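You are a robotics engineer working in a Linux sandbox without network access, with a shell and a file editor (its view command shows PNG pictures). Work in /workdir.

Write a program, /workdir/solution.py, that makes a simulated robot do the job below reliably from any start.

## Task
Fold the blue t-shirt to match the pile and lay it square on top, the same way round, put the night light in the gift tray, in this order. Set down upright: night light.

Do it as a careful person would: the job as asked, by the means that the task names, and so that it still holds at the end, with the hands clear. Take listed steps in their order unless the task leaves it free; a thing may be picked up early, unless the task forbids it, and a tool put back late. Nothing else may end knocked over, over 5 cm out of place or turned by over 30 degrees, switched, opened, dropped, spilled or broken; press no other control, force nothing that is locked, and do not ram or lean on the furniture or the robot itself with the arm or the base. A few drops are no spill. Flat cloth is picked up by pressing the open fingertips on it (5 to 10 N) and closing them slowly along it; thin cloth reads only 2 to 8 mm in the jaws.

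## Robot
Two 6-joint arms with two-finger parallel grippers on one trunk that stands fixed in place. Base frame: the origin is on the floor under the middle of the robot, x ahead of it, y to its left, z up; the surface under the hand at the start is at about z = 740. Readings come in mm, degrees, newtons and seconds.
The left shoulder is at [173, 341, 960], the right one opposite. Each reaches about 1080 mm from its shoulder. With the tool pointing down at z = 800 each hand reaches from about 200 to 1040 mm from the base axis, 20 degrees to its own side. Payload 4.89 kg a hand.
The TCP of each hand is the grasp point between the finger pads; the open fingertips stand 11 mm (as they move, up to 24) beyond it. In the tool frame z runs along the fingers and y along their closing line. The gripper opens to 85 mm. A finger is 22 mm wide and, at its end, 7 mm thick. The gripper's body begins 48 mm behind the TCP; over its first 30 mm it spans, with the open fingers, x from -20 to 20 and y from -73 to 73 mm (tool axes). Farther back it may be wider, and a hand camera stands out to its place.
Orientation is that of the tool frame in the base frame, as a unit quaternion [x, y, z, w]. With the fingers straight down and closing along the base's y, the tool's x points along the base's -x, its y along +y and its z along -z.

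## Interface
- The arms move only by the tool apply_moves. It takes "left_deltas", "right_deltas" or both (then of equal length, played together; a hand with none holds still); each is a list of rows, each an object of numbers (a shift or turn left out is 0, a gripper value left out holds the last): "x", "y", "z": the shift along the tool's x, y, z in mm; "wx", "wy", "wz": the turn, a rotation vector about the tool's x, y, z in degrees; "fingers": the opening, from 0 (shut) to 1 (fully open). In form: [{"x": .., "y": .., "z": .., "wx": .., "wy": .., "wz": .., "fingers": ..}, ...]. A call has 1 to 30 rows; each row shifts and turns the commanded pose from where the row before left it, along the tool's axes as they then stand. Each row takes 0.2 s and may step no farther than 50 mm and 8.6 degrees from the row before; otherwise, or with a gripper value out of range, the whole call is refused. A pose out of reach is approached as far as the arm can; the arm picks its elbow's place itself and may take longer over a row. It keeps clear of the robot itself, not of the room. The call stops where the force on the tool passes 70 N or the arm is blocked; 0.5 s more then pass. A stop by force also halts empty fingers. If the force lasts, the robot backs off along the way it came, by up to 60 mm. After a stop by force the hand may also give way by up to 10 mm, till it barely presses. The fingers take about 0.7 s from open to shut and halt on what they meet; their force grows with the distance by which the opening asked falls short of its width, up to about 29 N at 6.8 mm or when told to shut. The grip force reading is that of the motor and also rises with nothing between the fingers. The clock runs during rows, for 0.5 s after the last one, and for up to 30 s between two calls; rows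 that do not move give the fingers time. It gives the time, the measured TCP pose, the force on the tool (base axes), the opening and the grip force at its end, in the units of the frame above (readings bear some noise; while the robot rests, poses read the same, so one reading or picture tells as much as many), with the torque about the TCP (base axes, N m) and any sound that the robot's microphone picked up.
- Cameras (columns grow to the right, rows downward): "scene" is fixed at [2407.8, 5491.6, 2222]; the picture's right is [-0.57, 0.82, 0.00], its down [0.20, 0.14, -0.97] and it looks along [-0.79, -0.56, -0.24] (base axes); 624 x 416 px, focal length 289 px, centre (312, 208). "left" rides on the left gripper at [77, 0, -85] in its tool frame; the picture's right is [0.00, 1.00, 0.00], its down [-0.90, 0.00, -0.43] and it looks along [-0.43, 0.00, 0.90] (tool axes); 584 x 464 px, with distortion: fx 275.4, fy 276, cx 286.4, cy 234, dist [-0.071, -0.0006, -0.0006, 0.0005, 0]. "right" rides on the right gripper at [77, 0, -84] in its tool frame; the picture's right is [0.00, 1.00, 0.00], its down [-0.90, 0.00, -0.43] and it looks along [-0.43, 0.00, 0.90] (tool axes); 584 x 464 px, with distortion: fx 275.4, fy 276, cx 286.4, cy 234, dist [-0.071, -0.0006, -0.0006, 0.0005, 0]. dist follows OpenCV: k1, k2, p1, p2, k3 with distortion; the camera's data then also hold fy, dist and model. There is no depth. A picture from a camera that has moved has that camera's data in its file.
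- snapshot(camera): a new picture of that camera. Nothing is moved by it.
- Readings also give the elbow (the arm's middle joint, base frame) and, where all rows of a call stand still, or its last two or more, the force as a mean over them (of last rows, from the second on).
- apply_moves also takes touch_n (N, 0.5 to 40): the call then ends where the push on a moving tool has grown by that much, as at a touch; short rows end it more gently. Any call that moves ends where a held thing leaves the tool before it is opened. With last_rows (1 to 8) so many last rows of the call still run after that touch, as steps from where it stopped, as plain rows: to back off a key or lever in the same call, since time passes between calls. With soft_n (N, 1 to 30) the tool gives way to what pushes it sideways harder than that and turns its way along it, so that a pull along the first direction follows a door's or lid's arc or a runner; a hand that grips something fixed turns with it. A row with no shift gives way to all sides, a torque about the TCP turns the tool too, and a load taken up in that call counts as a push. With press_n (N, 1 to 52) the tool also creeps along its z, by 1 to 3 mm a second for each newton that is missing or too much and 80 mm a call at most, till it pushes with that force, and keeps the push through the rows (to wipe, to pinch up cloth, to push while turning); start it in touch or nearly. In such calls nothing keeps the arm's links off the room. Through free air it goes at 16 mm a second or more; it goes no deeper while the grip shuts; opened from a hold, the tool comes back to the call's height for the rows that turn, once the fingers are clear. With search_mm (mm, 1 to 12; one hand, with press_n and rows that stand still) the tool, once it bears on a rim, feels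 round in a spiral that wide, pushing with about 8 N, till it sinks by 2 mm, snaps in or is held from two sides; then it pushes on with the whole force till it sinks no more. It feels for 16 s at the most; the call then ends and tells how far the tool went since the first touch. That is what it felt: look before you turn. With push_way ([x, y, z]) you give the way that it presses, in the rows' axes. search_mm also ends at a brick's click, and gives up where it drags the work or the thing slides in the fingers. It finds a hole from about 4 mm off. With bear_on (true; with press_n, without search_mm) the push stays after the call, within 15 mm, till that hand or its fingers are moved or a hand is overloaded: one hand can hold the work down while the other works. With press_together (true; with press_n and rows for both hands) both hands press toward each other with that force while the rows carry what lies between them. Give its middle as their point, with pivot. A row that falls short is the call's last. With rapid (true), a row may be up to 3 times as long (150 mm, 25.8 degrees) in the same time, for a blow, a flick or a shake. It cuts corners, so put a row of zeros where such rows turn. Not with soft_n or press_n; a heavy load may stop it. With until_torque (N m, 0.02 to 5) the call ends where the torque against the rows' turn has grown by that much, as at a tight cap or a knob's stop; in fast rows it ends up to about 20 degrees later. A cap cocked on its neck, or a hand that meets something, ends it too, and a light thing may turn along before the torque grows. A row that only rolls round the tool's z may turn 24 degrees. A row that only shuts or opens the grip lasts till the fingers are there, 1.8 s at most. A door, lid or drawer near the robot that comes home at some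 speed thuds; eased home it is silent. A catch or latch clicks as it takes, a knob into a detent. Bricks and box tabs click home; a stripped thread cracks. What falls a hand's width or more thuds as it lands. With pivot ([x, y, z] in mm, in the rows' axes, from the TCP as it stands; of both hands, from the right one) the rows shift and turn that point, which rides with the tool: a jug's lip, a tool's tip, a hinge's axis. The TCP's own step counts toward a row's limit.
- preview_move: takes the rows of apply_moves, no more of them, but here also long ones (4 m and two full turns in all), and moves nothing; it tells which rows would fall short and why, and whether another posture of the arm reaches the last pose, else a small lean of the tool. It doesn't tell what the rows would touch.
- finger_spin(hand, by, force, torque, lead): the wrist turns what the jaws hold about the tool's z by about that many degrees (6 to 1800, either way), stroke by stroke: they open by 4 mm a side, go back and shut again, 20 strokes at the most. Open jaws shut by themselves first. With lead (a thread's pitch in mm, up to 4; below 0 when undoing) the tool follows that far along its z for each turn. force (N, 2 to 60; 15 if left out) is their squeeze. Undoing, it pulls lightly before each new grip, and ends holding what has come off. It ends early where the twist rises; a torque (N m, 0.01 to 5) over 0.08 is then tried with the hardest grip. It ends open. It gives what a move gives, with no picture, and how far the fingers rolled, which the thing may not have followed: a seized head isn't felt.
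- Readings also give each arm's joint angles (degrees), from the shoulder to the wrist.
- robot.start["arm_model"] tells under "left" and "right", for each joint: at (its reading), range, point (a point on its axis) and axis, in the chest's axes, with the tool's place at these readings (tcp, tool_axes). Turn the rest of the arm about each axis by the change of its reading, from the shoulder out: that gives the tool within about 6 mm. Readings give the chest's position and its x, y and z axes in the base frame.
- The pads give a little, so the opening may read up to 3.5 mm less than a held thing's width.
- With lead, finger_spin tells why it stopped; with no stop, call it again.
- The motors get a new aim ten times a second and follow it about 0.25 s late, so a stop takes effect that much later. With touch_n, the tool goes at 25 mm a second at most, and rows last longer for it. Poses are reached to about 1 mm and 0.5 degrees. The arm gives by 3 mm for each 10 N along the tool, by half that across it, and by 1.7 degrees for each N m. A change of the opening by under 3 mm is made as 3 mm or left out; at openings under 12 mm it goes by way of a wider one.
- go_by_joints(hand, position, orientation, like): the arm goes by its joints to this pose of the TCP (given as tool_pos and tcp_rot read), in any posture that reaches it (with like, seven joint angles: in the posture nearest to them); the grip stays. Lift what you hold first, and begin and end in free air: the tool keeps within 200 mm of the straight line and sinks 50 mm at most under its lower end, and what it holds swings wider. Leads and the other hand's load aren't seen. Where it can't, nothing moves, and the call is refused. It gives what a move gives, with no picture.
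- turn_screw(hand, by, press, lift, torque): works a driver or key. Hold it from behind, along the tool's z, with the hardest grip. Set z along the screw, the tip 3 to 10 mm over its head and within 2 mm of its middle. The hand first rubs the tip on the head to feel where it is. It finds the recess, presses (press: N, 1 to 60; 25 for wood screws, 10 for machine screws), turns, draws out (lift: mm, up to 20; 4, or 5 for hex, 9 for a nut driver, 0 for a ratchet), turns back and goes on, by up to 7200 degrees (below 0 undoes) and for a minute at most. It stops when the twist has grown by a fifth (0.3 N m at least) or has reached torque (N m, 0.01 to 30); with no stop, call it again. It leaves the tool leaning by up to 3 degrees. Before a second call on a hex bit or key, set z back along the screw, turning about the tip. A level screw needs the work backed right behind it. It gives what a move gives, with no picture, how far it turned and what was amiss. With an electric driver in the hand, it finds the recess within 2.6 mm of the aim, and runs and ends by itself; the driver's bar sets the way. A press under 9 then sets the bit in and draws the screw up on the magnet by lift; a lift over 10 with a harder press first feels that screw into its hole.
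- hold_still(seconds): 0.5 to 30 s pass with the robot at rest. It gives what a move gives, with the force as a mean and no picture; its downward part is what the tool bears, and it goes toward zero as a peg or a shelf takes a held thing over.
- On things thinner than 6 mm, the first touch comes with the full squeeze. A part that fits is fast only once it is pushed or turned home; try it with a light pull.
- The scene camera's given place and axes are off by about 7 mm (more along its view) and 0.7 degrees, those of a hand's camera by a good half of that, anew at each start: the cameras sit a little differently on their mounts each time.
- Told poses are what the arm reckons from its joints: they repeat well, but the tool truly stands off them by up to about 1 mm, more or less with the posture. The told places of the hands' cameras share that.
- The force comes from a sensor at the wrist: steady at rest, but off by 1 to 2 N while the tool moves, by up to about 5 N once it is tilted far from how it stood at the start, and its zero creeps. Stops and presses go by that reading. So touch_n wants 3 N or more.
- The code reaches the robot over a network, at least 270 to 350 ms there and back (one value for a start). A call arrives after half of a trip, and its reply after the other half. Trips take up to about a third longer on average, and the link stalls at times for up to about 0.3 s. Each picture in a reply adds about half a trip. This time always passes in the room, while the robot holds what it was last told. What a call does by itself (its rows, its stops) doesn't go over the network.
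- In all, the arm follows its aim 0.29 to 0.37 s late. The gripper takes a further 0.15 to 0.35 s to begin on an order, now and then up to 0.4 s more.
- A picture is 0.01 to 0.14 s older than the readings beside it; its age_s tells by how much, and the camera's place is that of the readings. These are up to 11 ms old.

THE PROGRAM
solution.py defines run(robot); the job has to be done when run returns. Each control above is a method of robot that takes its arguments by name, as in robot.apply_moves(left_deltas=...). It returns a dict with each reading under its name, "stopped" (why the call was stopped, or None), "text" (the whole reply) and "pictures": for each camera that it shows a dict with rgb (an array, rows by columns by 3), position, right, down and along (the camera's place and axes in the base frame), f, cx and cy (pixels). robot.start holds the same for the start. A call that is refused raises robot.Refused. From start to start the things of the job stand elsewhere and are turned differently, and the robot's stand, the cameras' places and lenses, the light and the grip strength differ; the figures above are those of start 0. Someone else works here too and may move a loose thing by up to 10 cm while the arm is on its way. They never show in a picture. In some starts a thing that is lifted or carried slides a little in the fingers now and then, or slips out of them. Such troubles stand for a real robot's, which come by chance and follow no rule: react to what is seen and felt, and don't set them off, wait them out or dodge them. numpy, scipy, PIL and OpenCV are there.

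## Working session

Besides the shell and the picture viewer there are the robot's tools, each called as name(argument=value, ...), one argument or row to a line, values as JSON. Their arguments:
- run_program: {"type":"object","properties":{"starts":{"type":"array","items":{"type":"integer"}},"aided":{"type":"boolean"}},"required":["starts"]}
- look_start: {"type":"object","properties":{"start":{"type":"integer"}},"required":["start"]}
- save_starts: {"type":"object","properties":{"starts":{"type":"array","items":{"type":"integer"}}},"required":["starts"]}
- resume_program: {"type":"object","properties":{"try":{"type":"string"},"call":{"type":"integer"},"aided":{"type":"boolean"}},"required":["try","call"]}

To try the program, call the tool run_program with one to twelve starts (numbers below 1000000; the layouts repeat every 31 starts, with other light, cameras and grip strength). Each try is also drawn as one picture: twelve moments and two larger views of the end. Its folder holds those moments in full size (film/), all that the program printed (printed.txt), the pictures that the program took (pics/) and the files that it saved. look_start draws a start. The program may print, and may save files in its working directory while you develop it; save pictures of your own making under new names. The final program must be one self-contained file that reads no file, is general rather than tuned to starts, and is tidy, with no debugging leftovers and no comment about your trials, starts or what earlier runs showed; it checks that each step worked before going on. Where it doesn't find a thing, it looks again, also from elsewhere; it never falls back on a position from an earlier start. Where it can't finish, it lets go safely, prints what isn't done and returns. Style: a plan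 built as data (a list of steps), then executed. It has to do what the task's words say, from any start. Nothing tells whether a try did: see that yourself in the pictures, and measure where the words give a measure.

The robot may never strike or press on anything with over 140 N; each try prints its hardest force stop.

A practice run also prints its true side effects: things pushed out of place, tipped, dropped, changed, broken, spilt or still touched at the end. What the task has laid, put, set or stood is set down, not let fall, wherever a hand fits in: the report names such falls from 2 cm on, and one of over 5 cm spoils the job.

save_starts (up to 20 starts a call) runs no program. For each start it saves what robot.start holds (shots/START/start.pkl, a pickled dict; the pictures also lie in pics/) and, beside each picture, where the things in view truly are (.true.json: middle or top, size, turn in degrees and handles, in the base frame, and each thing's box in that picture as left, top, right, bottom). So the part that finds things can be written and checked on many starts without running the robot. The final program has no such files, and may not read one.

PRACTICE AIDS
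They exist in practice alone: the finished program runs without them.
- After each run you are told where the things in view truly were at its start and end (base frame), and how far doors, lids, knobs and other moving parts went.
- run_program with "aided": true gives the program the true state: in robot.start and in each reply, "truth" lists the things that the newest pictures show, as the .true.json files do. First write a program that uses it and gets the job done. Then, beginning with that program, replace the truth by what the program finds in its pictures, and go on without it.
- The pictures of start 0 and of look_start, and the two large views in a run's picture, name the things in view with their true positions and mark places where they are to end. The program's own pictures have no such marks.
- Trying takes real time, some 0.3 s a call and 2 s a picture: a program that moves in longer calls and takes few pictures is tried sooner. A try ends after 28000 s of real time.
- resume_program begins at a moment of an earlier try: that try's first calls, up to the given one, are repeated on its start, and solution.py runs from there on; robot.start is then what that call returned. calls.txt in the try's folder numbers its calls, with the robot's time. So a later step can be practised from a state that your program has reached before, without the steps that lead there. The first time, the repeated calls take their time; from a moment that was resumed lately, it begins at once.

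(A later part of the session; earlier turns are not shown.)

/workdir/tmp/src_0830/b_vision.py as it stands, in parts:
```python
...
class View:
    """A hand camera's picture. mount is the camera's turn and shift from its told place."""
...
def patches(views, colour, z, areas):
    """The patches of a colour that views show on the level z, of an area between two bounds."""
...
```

```bash
cd /workdir; cat src/b_vision.py; cat src/dev.py; cat build.sh final.sh; cat x8.py x9.py; cat grips.sh; ls runs | tail -20
```

```text
# ---------------------------------------------------------------- pictures

CAMERA_ON_TOOL = np.array([77.0, 0.0, -85.0 - TIP])
CLEAR_SIGHT = np.array([-0.18, 0.0, 0.984])     # middle of the view beside the fingers, in tool axes
CELL = 1.5
CHART_X, CHART_Y = np.arange(250.0, 1250.0, CELL), np.arange(-900.0, 900.0, CELL)


def blueness(rgb):
    red, _, blue = np.moveaxis(rgb, -1, 0)
    return (blue - red) / (rgb.sum(axis=-1) + 30) / 0.08


def redness(rgb):
    red, green, blue = np.moveaxis(rgb, -1, 0)
    return (red - green - np.abs(green - blue)) / (rgb.sum(axis=-1) + 30) / 0.16


def yellowness(rgb):
    red, green, blue = np.moveaxis(rgb, -1, 0)
    return (np.minimum(red, green) - blue) / (rgb.sum(axis=-1) + 30) / 0.19


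class View:
    """A hand camera's picture. mount is the camera's turn and shift from its told place."""

    def __init__(self, hand, picture, mount):
        self.hand, self.mount = hand, mount
        self.rgb = cv2.GaussianBlur(np.asarray(picture["rgb"], np.float32), (0, 0), 0.7)
        self.told_place = np.array(picture["position"], float)
        self.told_axes = np.array([picture[axis] for axis in ("right", "down", "along")], float).T
        self.lens = np.array([[picture["f"], 0, picture["cx"]],
                              [0, picture.get("fy", picture["f"]), picture["cy"]], [0, 0, 1]])
        self.distortion = np.array(picture.get("dist", np.zeros(5)), float)
        self.clear = self._not_behind_fingers()

    def _not_behind_fingers(self):
        brightness = self.rgb.max(axis=2)
        hidden = (brightness < 0.55 * np.percentile(brightness, 80)) & (blueness(self.rgb) < 1)
        hidden[:int(self.lens[1, 2]) + 15] = False
        hidden = cv2.morphologyEx(hidden.astype(np.uint8), cv2.MORPH_OPEN, np.ones((5, 5), np.uint8))
        return 1.0 - cv2.dilate(hidden, np.ones((9, 9), np.uint8)).astype(np.float32)

    def pose(self, mount=None):
        mount = self.mount if mount is None else mount
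        return (self.told_place + self.told_axes @ mount[3:],
                self.told_axes @ Rotation.from_rotvec(mount[:3], degrees=True).as_matrix())

    def rays_to(self, points):
        """Rays to points, in the camera's axes."""
        place, axes = self.pose()
        return (points - place) @ axes

    def rays_at(self, pixels):
        flat = cv2.undistortPoints(np.reshape(pixels, (-1, 1, 2)).astype(float), self.lens, self.distortion)
        return np.c_[flat.reshape(-1, 2), np.ones(len(flat))]

    def land(self, rays, z, mount=None):
        """Where rays meet the level z."""
        place, axes = self.pose(mount)
        ways = rays @ axes.T
        return place + ways * (z - place[2]) / ways[:, 2:]

    def sample(self, image, points):
        """An image's values at a grid of points; zero outside the picture."""
        x, y, depth = np.moveaxis(self.rays_to(points), -1, 0)
        x, y = x / np.maximum(depth, 1), y / np.maximum(depth, 1)
        k1, k2, p1, p2, k3 = self.distortion
        r2 = x * x + y * y
        gain = 1 + r2 * (k1 + r2 * (k2 + r2 * k3))
        columns = self.lens[0, 2] + self.lens[0, 0] * (x * gain + 2 * p1 * x * y + p2 * (r2 + 2 * x * x))
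        rows = self.lens[1, 2] + self.lens[1, 1] * (y * gain + 2 * p2 * x * y + p1 * (r2 + 2 * y * y))
        columns = np.where((depth > 1) & (r2 < 3.5), columns, -9)
        return cv2.remap(image, columns.astype(np.float32), rows.astype(np.float32), cv2.INTER_LINEAR)


@dataclass
class Patch:
    """A patch of one colour, as seen from above."""
    outline: np.ndarray
    visible: np.ndarray         # for each point of the outline: is it a true edge, not that of the view?
    middle: np.ndarray
    area: float

    @property
    def whole(self):
        return self.visible.mean() > 0.97

    def distance(self, point):
        """From the patch to a point; negative inside."""
        outline = self.outline[:, :2].astype(np.float32)
        return -cv2.pointPolygonTest(outline, (float(point[0]), float(point[1])), True)


def patches(views, colour, z, areas):
    """The patches of a colour that views show on the level z, of an area between two bounds."""
    grid = np.stack(np.broadcast_arrays(CHART_X[None], CHART_Y[:, None], z), axis=-1)
    votes, count = np.zeros(grid.shape[:2]), np.zeros(grid.shape[:2])
    for view in views:
        seen = view.sample(view.clear, grid) > 0.99
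        votes += seen * np.clip(view.sample(colour(view.rgb), grid), 0, 2)
        count += seen
    unseen = cv2.dilate((count == 0).astype(np.uint8), np.ones((7, 7), np.uint8))
    mask = cv2.morphologyEx((votes > count).astype(np.uint8), cv2.MORPH_OPEN, np.ones((3, 3), np.uint8))
    found = []
    for contour in cv2.findContours(mask, cv2.RETR_EXTERNAL, cv2.CHAIN_APPROX_NONE)[0]:
        moments = cv2.moments(contour)
        if areas[0] < moments["m00"] * CELL ** 2 < areas[1]:
            columns, rows = contour[:, 0].T
            middle = grid[0, 0] + np.array([moments["m10"], moments["m01"], 0]) / moments["m00"] * CELL
            found.append(Patch(grid[rows, columns], unseen[rows, columns] == 0, middle, moments["m00"] * CELL ** 2))
    return found


def nearest(found, point, within):
    return min((patch for patch in found if apart(patch.middle, point) < within),
               key=lambda patch: apart(patch.middle, point), default=None)


def fit_mounts(edges, z):
    """The cameras' mounts with which all views of one outline on the level z agree.

    edges lists (view, rays to the outline, the outline's normals). Also gives the share that agrees.
    """
    spread = np.array(([0.5] * 3 + [4.0] * 3) * 2)

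    def mounts(guess):
        return dict(zip(HANDS, (guess[:6], guess[6:])))

    def landed(guess):
        return [view.land(rays, z, mounts(guess)[view.hand])[:, :2] for view, rays, _ in edges]

    def misfits(guess):
        points = landed(guess)
        across = [np.sum((points[a][own] - points[b][their]) * edges[b][2][their], axis=1) / 5
                  for a, b, own, their in pairs]
        return np.concatenate(across + [guess / spread])

    guess = np.zeros(12)
    for radius in (35, 20, 10, 5, 4):
        points, pairs, agreeing = landed(guess), [], [np.zeros(len(rays), bool) for _, rays, _ in edges]
        for b, tree in enumerate(map(cKDTree, points)):
            for a in set(range(len(edges))) - {b}:
                distance, their = tree.query(points[a])
                own = (distance < radius) & (np.sum(edges[a][2] * edges[b][2][their], axis=1) > 0.9)
                pairs.append((a, b, own, their[own]))
                agreeing[a] |= own
        guess = least_squares(misfits, guess, loss="soft_l1", x_scale=spread, max_nfev=8).x
    return mounts(guess), min(own.mean() for own in agreeing)


def edge_of(view, patch):
    """Rays to a patch's visible edge, and the edge's normals."""
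    tangents = np.roll(patch.outline, 5, axis=0) - np.roll(patch.outline, -5, axis=0)
    normals = np.cross(tangents, UP)[:, :2] / (np.linalg.norm(tangents, axis=1, keepdims=True) + 1e-9)
    return view, view.rays_to(patch.outline[patch.visible][::3]), normals[patch.visible][::3]


def level_of(views, middle, levels):
    """The level on which two views of the print on a folded shirt agree best."""
    def agreement(z):
        span = np.arange(-70.0, 70.0, CELL)
        grid = np.stack(np.broadcast_arrays(middle[0] + span[None], middle[1] + span[:, None], z), axis=-1)
        first, second = (view.sample(view.rgb[..., 0].copy(), grid).ravel() for view in views)
        return np.corrcoef(first, second)[0, 1]
    return max(levels, key=agreement)


def border(points, axis, sign, start, end):
    """The outermost line of an outline (local points) on one side of an axis, between start and end across it."""
    across = points[:, 1 - axis]
    bands = np.linspace(start, end, max(int((end - start) / 10), 1) + 1)
    extremes = [np.max(sign * points[(across >= low) & (across <= high), axis], initial=-np.inf)
                for low, high in zip(bands, bands[1:])]
    if not np.isfinite(np.median(extremes)):
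        raise Trouble("the cloth has not the shape it should have")
    return sign * np.median(extremes)


@dataclass
class Box:
    """A rectangle round a patch, and the patch's outline in its frame."""
    frame: Frame
    length: float
    width: float
    outline: np.ndarray = None


def box_along(patch, angle):
    """The rectangle round a patch whose u axis has a given heading."""
    frame = Frame(patch.middle, angle)
    points = frame.local(patch.outline)
    low, high = points.min(axis=0), points.max(axis=0)
    return Box(Frame(frame.point(*(low + high) / 2), angle), *(high - low), points - (low + high) / 2)


def box_round(patch, rough_heading):
    """The tightest rectangle round a patch, its u axis the one nearest to rough_heading."""
    angle = cv2.minAreaRect(patch.outline[:, :2].astype(np.float32))[2]
    return box_along(patch, rough_heading + wrap(angle - rough_heading, 90))


def tapered_box(patch, rough_heading):
    """The rectangle round a patch whose sides need not be parallel, along its middle line."""
    box = box_round(patch, rough_heading)
    points, reach = box.frame.local(patch.outline), 0.3 * box.length
    near, far = (np.mean([border(points, 1, side, u - 20, u + 20) for side in (1, -1)]) for u in (-reach, reach))
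    return box_along(patch, box.frame.heading + heading((2 * reach, far - near)))


def mirror_line(patch):
    """The heading of the line through a patch's middle about which it is most nearly symmetric."""
    tree = cKDTree(patch.outline[:, :2])

    def misfit(angle):
        frame = Frame(patch.middle, angle)
        points = patch.outline[::6]
        mirrored = points - 2 * frame.local(points)[:, 1:] * frame.v
        return np.minimum(tree.query(mirrored[:, :2])[0], 20).mean()

    rough = min(np.arange(-90.0, 90.0, 2.0), key=misfit)
    return min(rough + np.arange(-2.0, 2.0, 0.1), key=misfit)


def collar_end(view, box):
    """+1 or -1: the end of a folded shirt's u axis at which the dark ring of the collar shows."""
    def ring(sign):
        u, v = np.meshgrid(sign * (box.length / 2 - np.arange(25.0, 115.0, CELL)), np.arange(-75.0, 75.0, CELL))
        rgb = view.sample(view.rgb, box.frame.point(u[..., None], v[..., None]))
        shade = cv2.GaussianBlur(np.log(rgb[..., 2] + 1), (0, 0), 1.5)
        lines = cv2.morphologyEx(shade, cv2.MORPH_BLACKHAT, np.ones((13, 13), np.uint8))
        printed = cv2.dilate((blueness(rgb) < 1.5).astype(np.uint8), np.ones((17, 17), np.uint8))
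        return np.percentile(lines * (printed == 0), 94)
    trace_text(f"ring {ring(1):.4f} {ring(-1):.4f}")  #DEV
    return max((1, -1), key=ring)


import time as _time, inspect as _inspect
_T0=_time.time()
np.set_printoptions(precision=1,suppress=True,linewidth=250,legacy='1.25')
_F=open('trace.txt','w')
def trace_text(t):
    import re
    print('  ',re.sub(r'(\.\d)\d{3,}',r'\1',t).replace('frame=Frame(origin=array','').replace('Frame(origin=array',''),file=_F,flush=True)
def trace(arms,rows,options):
    r=arms.readings
    who=[f.function for f in _inspect.stack()[2:7] if f.function not in('move','press','run','perform')][:2]
    print('%6.1f r%4.0f %-22s'%(r['time_s'],_time.time()-_T0,'<'.join(who)),*['| %s %s F%s w%.1f g%.0f'%(h[0].upper(),arms.pose(h)[0].round(),np.round(r[h+'_ft_force']),arms.width(h),r[h+'_grip_force']) for h in rows],options or '',r['stopped'] or '',file=_F,flush=True)
def trace_photo(job,cams=()):
    for c in cams or PHOTOS: job.robot.snapshot(camera=c)
PHOTOS=()
def trace_truth(job):
    for t in getattr(job,'truth',None) or []:
        if t['name']=='blue t-shirt': trace_text('TRUTH '+str({k:v for k,v in t.items() if k not in('name','box')}).replace('.0',''))
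        if t['name']=='folded blue t-shirt': trace_text('PILE '+str({k:t[k] for k in('name','centre','yaw')}))
def _photo(self, hand):
    r=self.robot.snapshot(camera=hand); self.truth=r.get('truth')
    return View(hand, r["pictures"][hand], self.mounts[hand])
Job.photo=_photo
def side_views(job,c,hand='right'):
    for yaw in (-90,):
        rot=leaned(pointing_down(yaw),55,yaw)
        tip=at_height(c,800)-toward(yaw)*150+UP*40
        try:
            job.arms.move({hand:[(tip+UP*90,rot),(tip,rot)]},opening=JAWS); job.photo(hand); job.arms.rise([hand],950)
        except Trouble as t: trace_text(str(t))

LOGS={}
def trace_log(job,tag):
    a=job.arms
    r=None
    for c in LOGS.get(tag,()): r=job.robot.snapshot(camera=c)
    if not r: return
    L,R=a.pose('left')[0],a.pose('right')[0]; F=Frame((L+R)/2,heading(L-R)-90)
    for t in r.get('truth') or []:
        if t['name']=='blue t-shirt':
            P=np.array(t['own_corners']+[t['neck']]); Q=np.c_[F.local(P),P[:,2]-F.origin[2]].round().astype(int)
            trace_text('%s hem %s %s sleeves %s %s neck %s'%(tag,*Q))
    0 and trace_text('   joints %s %s'%(a.readings.get('left_joint angles'),a.readings.get('right_joint angles')))
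cd /workdir; cat src/a_base.py src/b_vision.py src/c_job.py src/d_cloth.py src/e_light.py src/dev.py $1 > solution.py; python3 -m py_compile solution.py
cd /workdir; cat src/a_base.py src/b_vision.py src/c_job.py src/d_cloth.py src/e_light.py | grep -v '#DEV' > solution.py; python3 -m py_compile solution.py; awk 'length>120{print FILENAME": "FNR" too long"}' solution.py; python3 -m pyflakes solution.py 2>/dev/null; wc -l solution.py
LOGS={'raised':('left','right'),'taut':('left','right'),'over':('left','right')}
_cp=check_pile
def _chk(job): _cp(job); side_views(job,job.pile.frame.origin)
[s for s in PLAN if s.check is check_pile][0].check=_chk

def run(robot):
    job=Job(robot); arms=job.arms
    def jaws(o):
        t=arms.readings['time_s']
        r=robot.apply_moves(right_deltas=[{"fingers":o/85}]); arms.readings.update(r)
        trace_text(f"asked {o} took {r['time_s']-t:.1f} w {r['right_grip_width']} g {r['right_grip_force']} {r['text'].split(chr(10))[-1][:200] if 'chest' not in r['text'].split(chr(10))[-1] else ''}")
    for e in (8,8,8,8,8,3.2,8,3.2,8,7,7,7,7,3.2,7,9,9,9):
        jaws(e); jaws(0)
for d in runs/$1_*; do echo -n "${d#*_} "; grep -E "swing<|lay_on_pile|draw_taut" $d/trace.txt | grep -E "\| [LR] .*\| [LR] " | sed -E 's/^ *([0-9.]+) r *[0-9]+ ([a-z_<]+) .*w([0-9.]+) g([0-9]+) .*w([0-9.]+) g([0-9]+).*/\3:\4,\5:\6/; s/^ .*w([0-9.]+) g([0-9]+) .*w([0-9.]+) g([0-9]+).*/\1:\2,\3:\4/' | tr '\n' ' '; grep -hE "grown|MISSED" $d/trace.txt | tr '\n' ' '; echo; done
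043_start48
043_start49
043_start50
043_start51
043_start93
043_start99
044_start51
045_start51
046_start100
046_start124
046_start126
046_start128
046_start131
046_start137
046_start49
046_start51
046_start78
046_start79
046_start81
046_start99
```

```bash
cd /workdir; ls runs/046_start99; cat runs/046_start99/printed.txt | cut -c1-220 | tail -150
```

```text
calls.txt
film
film.png
pics
printed.txt
solution.py
trace.txt
lay the shirt on the pile: the right hand lost its hold
stand the night light in the tray: the night light is not where it was
stand the night light in the tray: the right hand lost its hold
stand the night light in the tray: the night light is not to be seen
stand the night light in the tray: the night light is not to be seen
Not done: stand the night light in the tray (the night light is not to be seen)
```

```bash
cd /workdir; tail -70 runs/046_start99/trace.txt | cut -c1-200; tail -40 runs/046_start99/calls.txt | cut -c1-160; ls runs/046_start99/pics | tail -40
```

```text
 381.7 r2882 take_light<shift_light | L [575. 307. 880.] F[ 1.  1. -1.] w70.4 g0  
   dome [573.9 307.7 776. ] 857
 383.8 r2884 take_light<shift_light | L [575. 307. 815.] F[ 0.  0. -1.] w70.4 g0  
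   dome [574.5 307.8 776. ] 992
 388.1 r2890 take_light<shift_light | L [574. 308. 750.] F[ 1.  1. -1.] w70.4 g0 {'touch_n': 6} 
 390.5 r2892 set_jaws<take_light    | L [574. 308. 750.] F[ 1.  1. -1.] w39.6 g20  
 394.5 r2897 shift_light<hand_light_over | L [819.  -2. 765.] F[ 1.  1. -1.] w39.6 g20  
 396.1 r2899 set_down<shift_light   | L [819.  -2. 755.] F[ 2.  1. -1.] w39.6 g20 {'touch_n': 4} 
 398.5 r2902 set_down<shift_light   | L [819.  -2. 751.] F[ 1.  0. -1.] w39.6 g20 {'touch_n': 4} stopped in row 7 (left hand): the force on the tool changed by as much as was asked; the commanded pose
 400.1 r2903 set_jaws<set_down      | L [819.  -2. 751.] F[ 1.  0. -2.] w57.1 g0  
 401.6 r2905 rise<set_down          | L [819.  -1. 869.] F[ 1.  0. -2.] w57.6 g0  
 405.4 r2909 park<look              | L [ 478.  429. 1020.] F[ 1.  0. -1.] w85.2 g0  
 409.0 r2912 look<find              | R [839. -20. 924.] F[ 1. -1.  1.] w85.2 g0  
   light [818.9  -2.1 776. ]
   == stand the night light in the tray
 413.1 r2915 look<find              | R [ 922. -487.  948.] F[-0. -1.  0.] w85.2 g0  
   tray [ 915.7 -490.6  760. ] -24
 417.0 r2919 look<find              | R [839. -20. 924.] F[ 1. -1.  1.] w85.2 g0  
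   light [819.4  -1.7 776. ]
 419.5 r2924 take_light<put_light_in_tray | R [820.  -1. 880.] F[ 0. -0.  0.] w70.0 g0  
   dome [819.2  -1.8 776. ] 817
 421.6 r2927 take_light<put_light_in_tray | R [819.  -2. 815.] F[ 1. -0. -0.] w70.0 g0  
 423.5 r2931 set_jaws<let_go        | L [ 478.  429. 1020.] F[ 0.  1. -1.] w85.2 g0  
 425.9 r2934 set_jaws<let_go        | R [819.  -0. 815.] F[ 1. -0. -0.] w85.2 g0  
 427.2 r2936 rise<let_go            | R [818.  -1. 889.] F[ 0. -0.  1.] w85.2 g0  
 431.0 r2940 park<let_go            | R [ 482. -430. 1019.] F[0. 1. 0.] w85.2 g0  
   == stand the night light in the tray
 434.0 r2944 look<find              | R [ 920. -488.  947.] F[ 0. -0.  0.] w85.2 g0  
   tray [ 915.7 -490.7  760. ] -24
 438.1 r2949 look<find              | R [843. -21. 923.] F[ 0. -0.  1.] w85.2 g0  
   light [814.6  90.  776. ]
 440.9 r2953 take_light<put_light_in_tray | R [814.  90. 881.] F[ 1. -1.  0.] w70.0 g0  
   dome [814.2  91.4 776. ] 911
 443.1 r2955 take_light<put_light_in_tray | R [815.  92. 815.] F[ 1. -0.  1.] w70.0 g0  
   dome [815.2  91.6 776. ] 1076
 447.4 r2963 take_light<put_light_in_tray | R [815.  91. 750.] F[ 0. -0.  0.] w70.0 g0 {'touch_n': 6} 
 449.5 r2965 set_jaws<take_light    | R [815.  91. 750.] F[ 0. -0.  0.] w39.3 g20  
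 454.3 r2971 put_light_in_tray<<module> | R [ 916. -422.  790.] F[0. 0. 0.] w3.6 g2  stopped in row 20 (right hand): the held thing left the tool; the commanded pose is now the measured one
 455.5 r2972 set_jaws<let_go        | L [ 478.  429. 1020.] F[ 1.  1. -2.] w85.2 g0  
 457.1 r2973 set_jaws<let_go        | R [ 915. -423.  790.] F[ 0. -0.  1.] w16.0 g0  
 458.6 r2975 rise<let_go            | R [ 915. -423.  890.] F[ 1. -1. -0.] w16.0 g0  
 462.0 r2978 park<let_go            | R [ 480. -430. 1021.] F[ 1. -0.  1.] w84.8 g0  
   == stand the night light in the tray
 465.2 r2981 look<find              | R [ 920. -486.  948.] F[-0. -1.  0.] w84.8 g0  
   tray [ 916.  -490.4  760. ] -24
 469.1 r2985 park<look              | R [ 480. -430. 1017.] F[ 1. -0. -0.] w84.8 g0  
 472.5 r2988 look<find              | L [848. 101. 923.] F[ 1.  1. -1.] w85.2 g0  
 474.5 r2992 look<find              | L [843. 105. 961.] F[ 1.  0. -1.] w85.2 g0  
 477.0 r2996 look<find              | L [ 822.   82. 1001.] F[ 1.  1. -2.] w85.2 g0  
 480.4 r3001 look<find              | L [836. 132. 997.] F[ 1.  0. -2.] w85.2 g0  
 483.9 r3007 overviews<find_anywhere | L [ 559.  238. 1180.] F[ 1.  0. -1.] w85.2 g0 | R [ 560. -240. 1180.] F[ 1. -0.  1.] w84.8 g0  
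 487.3 r3014 overviews<find_anywhere | L [ 640.  380. 1151.] F[ 0.  0. -0.] w85.2 g0 | R [ 640. -380. 1150.] F[ 1.  0. -0.] w84.8 g0  
 491.6 r3022 overviews<find_anywhere | L [ 480.  159. 1219.] F[ 2.  1. -1.] w85.2 g0 | R [ 479. -160. 1220.] F[1. 0. 1.] w84.8 g0  
 494.6 r3028 set_jaws<let_go        | L [ 481.  160. 1219.] F[ 1.  1. -0.] w85.2 g0  
 495.9 r3030 set_jaws<let_go        | R [ 480. -160. 1220.] F[ 0. -0.  1.] w84.8 g0  
 498.5 r3034 park<let_go            | L [ 479.  431. 1021.] F[ 1. -0. -1.] w85.2 g0 | R [ 480. -431. 1021.] F[1. 0. 1.] w84.8 g0  
   == stand the night light in the tray
 501.4 r3038 look<find              | R [ 921. -484.  950.] F[ 0. -1.  1.] w84.8 g0  
   tray [ 915.6 -490.6  760. ] -24
 505.5 r3045 park<look              | R [ 480. -431. 1017.] F[ 1. -1.  1.] w84.8 g0  
 509.1 r3048 look<find              | L [849. 103. 921.] F[ 2.  1. -1.] w85.2 g0  
 511.1 r3051 look<find              | L [843. 105. 961.] F[ 1.  1. -1.] w85.2 g0  
 513.6 r3055 look<find              | L [ 821.   81. 1001.] F[ 1.  1. -2.] w85.2 g0  
 517.0 r3059 look<find              | L [837. 132. 996.] F[ 1.  0. -2.] w85.2 g0  
 520.5 r3064 overviews<find_anywhere | L [ 559.  240. 1179.] F[ 1.  1. -1.] w85.2 g0 | R [ 562. -240. 1180.] F[ 0. -0.  1.] w84.8 g0  
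 524.3 r3072 overviews<find_anywhere | L [ 640.  381. 1151.] F[ 1.  1. -1.] w85.2 g0 | R [ 640. -380. 1151.] F[-0. -1. -0.] w84.8 g0  
 528.8 r3079 overviews<find_anywhere | L [ 481.  158. 1219.] F[ 0.  1. -1.] w85.2 g0 | R [ 479. -160. 1219.] F[ 0. -1.  0.] w84.8 g0  
 531.7 r3085 set_jaws<let_go        | L [ 481.  159. 1219.] F[ 0.  0. -1.] w85.2 g0  
 532.9 r3087 set_jaws<let_go        | R [ 480. -160. 1218.] F[ 0. -1.  0.] w84.8 g0  
 535.5 r3089 park<let_go            | L [ 481.  430. 1020.] F[ 0.  0. -1.] w85.2 g0 | R [ 479. -429. 1021.] F[ 1.  1. -0.] w84.8 g0  
232 474.9 s snapshot
233 477.0 s apply_moves
234 477.4 s snapshot
235 480.4 s apply_moves
236 480.7 s snapshot
237 483.9 s apply_moves
238 484.2 s snapshot
239 484.8 s snapshot
240 487.3 s apply_moves
241 487.7 s snapshot
242 488.2 s snapshot
243 491.6 s apply_moves
244 491.9 s snapshot
245 492.5 s snapshot
246 494.6 s apply_moves
247 495.9 s apply_moves
248 498.5 s apply_moves
249 501.4 s apply_moves
250 501.9 s snapshot
251 505.5 s apply_moves
252 509.1 s apply_moves
253 509.5 s snapshot
254 511.1 s apply_moves
255 511.4 s snapshot
256 513.6 s apply_moves
257 514.0 s snapshot
258 517.0 s apply_moves
259 517.3 s snapshot
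260 520.5 s apply_moves
261 520.9 s snapshot
262 521.4 s snapshot
263 524.3 s apply_moves
264 524.6 s snapshot
265 525.2 s snapshot
266 528.8 s apply_moves
267 529.1 s snapshot
268 529.7 s snapshot
269 531.7 s apply_moves
270 532.9 s apply_moves
271 535.5 s apply_moves
274_left.json
274_left.png
276_left.json
276_left.png
278_left.json
278_left.png
280_left.json
280_left.png
281_right.json
281_right.png
283_left.json
283_left.png
284_right.json
284_right.png
286_left.json
286_left.png
287_right.json
287_right.png
293_right.json
293_right.png
296_left.json
296_left.png
298_left.json
298_left.png
300_left.json
300_left.png
302_left.json
302_left.png
304_left.json
304_left.png
305_right.json
305_right.png
307_left.json
307_left.png
308_right.json
308_right.png
311_left.json
311_left.png
312_right.json
312_right.png
```

```bash
cd /workdir; cat mont.py; cd runs/046_start99/pics; ls *.png | tail -26 | tr '\n' ' '; python3 - <<'E'
from PIL import Image
import glob
fs=['293_right.png','305_right.png','308_right.png','312_right.png']
ims=[Image.open(f) for f in fs]
W=Image.new('RGB',(584*2,464*2))
for i,m in enumerate(ims): W.paste(m,(584*(i%2),464*(i//2)))
W.save('/workdir/tmp/m1.png')
E
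```

```text
import sys, cv2, numpy as np
def mont(files, cols, out, scale=1.0, labels=None):
    ims=[cv2.imread(f) if isinstance(f,str) else f for f in files]
    h=max(i.shape[0] for i in ims); w=max(i.shape[1] for i in ims)
    rows=(len(ims)+cols-1)//cols
    M=np.zeros((rows*h,cols*w,3),np.uint8)
    for k,i in enumerate(ims):
        i=i.copy()
        lab=labels[k] if labels else (files[k][-40:] if isinstance(files[k],str) else str(k))
        cv2.putText(i,lab,(5,18),0,0.55,(0,0,255),2)
        M[k//cols*h:k//cols*h+i.shape[0],k%cols*w:k%cols*w+i.shape[1]]=i
    if scale!=1: M=cv2.resize(M,None,fx=scale,fy=scale,interpolation=cv2.INTER_AREA)
    cv2.imwrite(out,M)
if __name__=='__main__':
    mont(sys.argv[4:],int(sys.argv[2]),sys.argv[1],float(sys.argv[3]))
252_right.png 254_right.png 256_right.png 258_right.png 268_right.png 272_left.png 274_left.png 276_left.png 278_left.png 280_left.png 281_right.png 283_left.png 284_right.png 286_left.png 287_right.png 293_right.png 296_left.png 298_left.png 300_left.png 302_left.png 304_left.png 305_right.png 307_left.png 308_right.png 311_left.png 312_right.png 
```

View /workdir/tmp/m1.png

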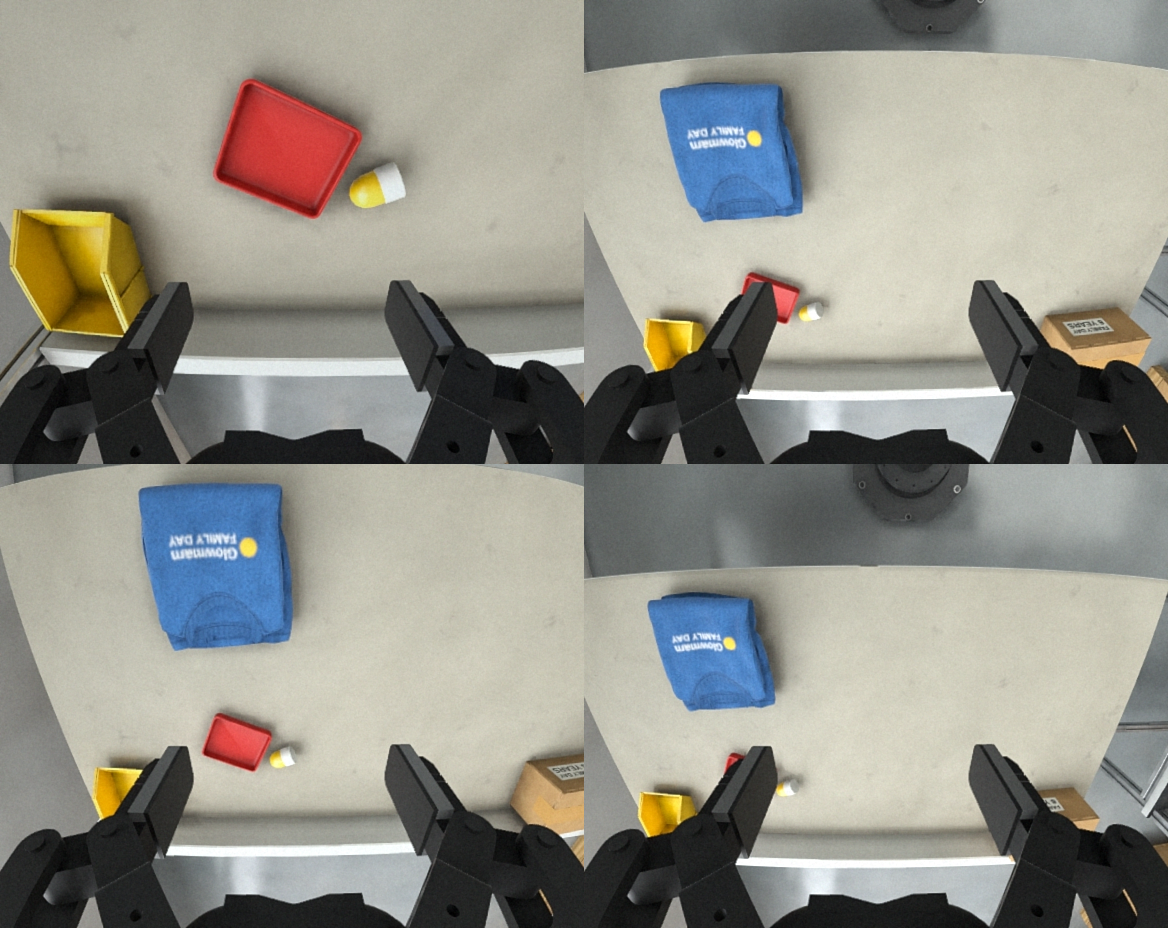

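```bash
cd /workdir; cat runs/046_start99/pics/293_right.json; cat > tmp/t1.py <<'E'
import json,sys,numpy as np
from PIL import Image
sys.path.insert(0,'/workdir')
exec(open('/workdir/src/a_base.py').read()+open('/workdir/src/b_vision.py').read())
def load(p):
    j=json.load(open(p+'.json')); j['rgb']=np.array(Image.open(p+'.png').convert('RGB'))
    return View(p.split('_')[-1],j,np.zeros(6))
np.set_printoptions(precision=1,suppress=True)
if __name__=='__main__':
  for n in ['293_right','305_right','308_right','312_right','304_left','307_left']:
    v=load('/workdir/runs/046_start99/pics/'+n)
    print(n,[(p.middle,round(p.area),p.whole) for p in patches([v],yellowness,776,(50,50000))])
E
python3 tmp/t1.py
```

```text
{"position": [834.2, -482.4, 1049.0], "right": [0.0056, 0.9997, -0.0229], "down": [0.8562, 0.007, 0.5166], "along": [0.5165, -0.0225, -0.8559], "f": 275.4, "cx": 286.4, "cy": 234.0, "fy": 276.0, "dist": [-0.071, -0.0006, -0.0006, 0.0005, 0], "model": "radial", "age_s": 0.02}293_right [(array([ 943.4, -403.9,  776. ]), 696, np.True_), (array([1064.1, -785.4,  776. ]), 27843, np.False_)]
305_right [(array([ 931.1, -405.2,  776. ]), 228, np.True_), (array([ 536.3, -449.9,  776. ]), 224, np.True_), (array([1046.9, -794.2,  776. ]), 18363, np.False_)]
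308_right [(array([ 930.8, -408. ,  776. ]), 298, np.True_), (array([ 531.1, -440.6,  776. ]), 284, np.True_), (array([1031.9, -812.3,  776. ]), 8442, np.False_)]
312_right [(array([ 541. , -453.8,  776. ]), 174, np.True_), (array([1044.4, -790.3,  776. ]), 18219, np.False_)]
304_left []
307_left []
```

```bash
cd /workdir; for r in 035 036 037 038 039 040 042 044 045; do for d in runs/${r}_*; do echo "## $d"; grep -h "asked\|took" $d/trace.txt | grep -v "changed by" | cut -c1-110 | head -40; done; done 2>/dev/null | head -230
```

```text
## runs/035_start100
## runs/036_start100
## runs/037_start100
   asked 3.2
   asked 0
   asked 3.2
   asked 0
   asked 4.5
   asked 0
   asked 6
   asked 0
## runs/038_start105
## runs/039_start19
## runs/040_start19
## runs/042_start19
## runs/044_start51
   asked 3.2 took 3.9 w 4.3 g 2.9 
   asked 0 took 6.1 w 4.3 g 2.6 
   asked 3.2 took 1.3 w 4.3 g 3.0 
   asked 0 took 6.0 w 4.3 g 3.1 
   asked 3.6 took 1.2 w 4.3 g 2.8 
   asked 0 took 6.0 w 4.3 g 2.7 
   asked 3.6 took 1.2 w 4.3 g 2.5 
   asked 0 took 6.1 w 4.3 g 2.6 
   asked 4.2 took 1.2 w 4.3 g 2.9 
   asked 0 took 6.0 w 4.3 g 2.3 
   asked 4.2 took 1.3 w 4.3 g 2.8 
   asked 0 took 6.0 w 4.3 g 2.5 
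   asked 5 took 1.9 w 5.2 g 0.8 
   asked 0 took 1.7 w 3.2 g 22.9 
   asked 5 took 1.8 w 5.2 g 1.2 
   asked 0 took 1.5 w 3.2 g 23.3 
   asked 3.2 took 1.9 w 4.3 g 4.1 
   asked 0 took 6.0 w 4.3 g 3.6 
   asked 3.2 took 1.2 w 4.3 g 3.8 
   asked 0 took 6.0 w 4.3 g 3.9 
   asked 3.2 took 1.2 w 4.3 g 4.1 
   asked 0 took 6.0 w 4.3 g 4.0 
   asked 3.2 took 1.3 w 4.3 g 3.9 
   asked 0 took 6.0 w 4.3 g 4.0 
   asked 6 took 1.9 w 6.8 g 0.0 
   asked 0 took 1.7 w 3.2 g 22.1 
   asked 6 took 1.9 w 4.3 g 4.6 
   asked 0 took 6.0 w 4.3 g 4.5 
## runs/045_start51
   asked 8 took 2.5 w 7.9 g 0.1 
   asked 0 took 1.6 w 3.6 g 17.2 
   asked 8 took 1.6 w 7.2 g 0.6 
   asked 0 took 1.4 w 3.2 g 20.7 
   asked 8 took 2.0 w 6.5 g 0.5 
   asked 0 took 1.6 w 3.2 g 22.4 
   asked 8 took 2.2 w 8.5 g 0.1 
   asked 0 took 1.6 w 3.6 g 14.4 
   asked 8 took 2.1 w 7.6 g 0.1 
   asked 0 took 1.4 w 3.6 g 19.0 
   asked 3.2 took 2.0 w 4.3 g 3.4 
   asked 0 took 6.0 w 4.3 g 2.7 
   asked 8 took 1.9 w 8.8 g 0.0 
   asked 0 took 1.6 w 3.6 g 13.8 
   asked 3.2 took 1.2 w 3.6 g 13.5 
   asked 0 took 1.2 w 3.6 g 14.0 
   asked 8 took 1.8 w 7.6 g 0.6 
   asked 0 took 1.6 w 3.2 g 18.9 
   asked 7 took 1.9 w 6.8 g 0.3 
   asked 0 took 1.7 w 3.2 g 21.2 
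   asked 7 took 1.8 w 6.8 g 0.0 
   asked 0 took 1.7 w 3.2 g 22.2 
   asked 7 took 1.9 w 6.5 g 0.1 
   asked 0 took 1.6 w 3.2 g 22.8 
   asked 7 took 1.9 w 6.8 g 0.6 
   asked 0 took 1.6 w 3.2 g 21.8 
   asked 3.2 took 1.9 w 4.3 g 3.5 
   asked 0 took 6.1 w 4.3 g 3.0 
   asked 7 took 1.9 w 6.5 g 0.0 
   asked 0 took 1.6 w 3.2 g 22.7 
   asked 9 took 1.6 w 8.8 g 0.2 
   asked 0 took 1.6 w 3.6 g 13.6 
   asked 9 took 2.1 w 7.6 g 0.9 
   asked 0 took 1.7 w 3.2 g 18.3 
   asked 9 took 2.1 w 8.8 g 1.0 
   asked 0 took 2.2 w 3.2 g 22.7 
```

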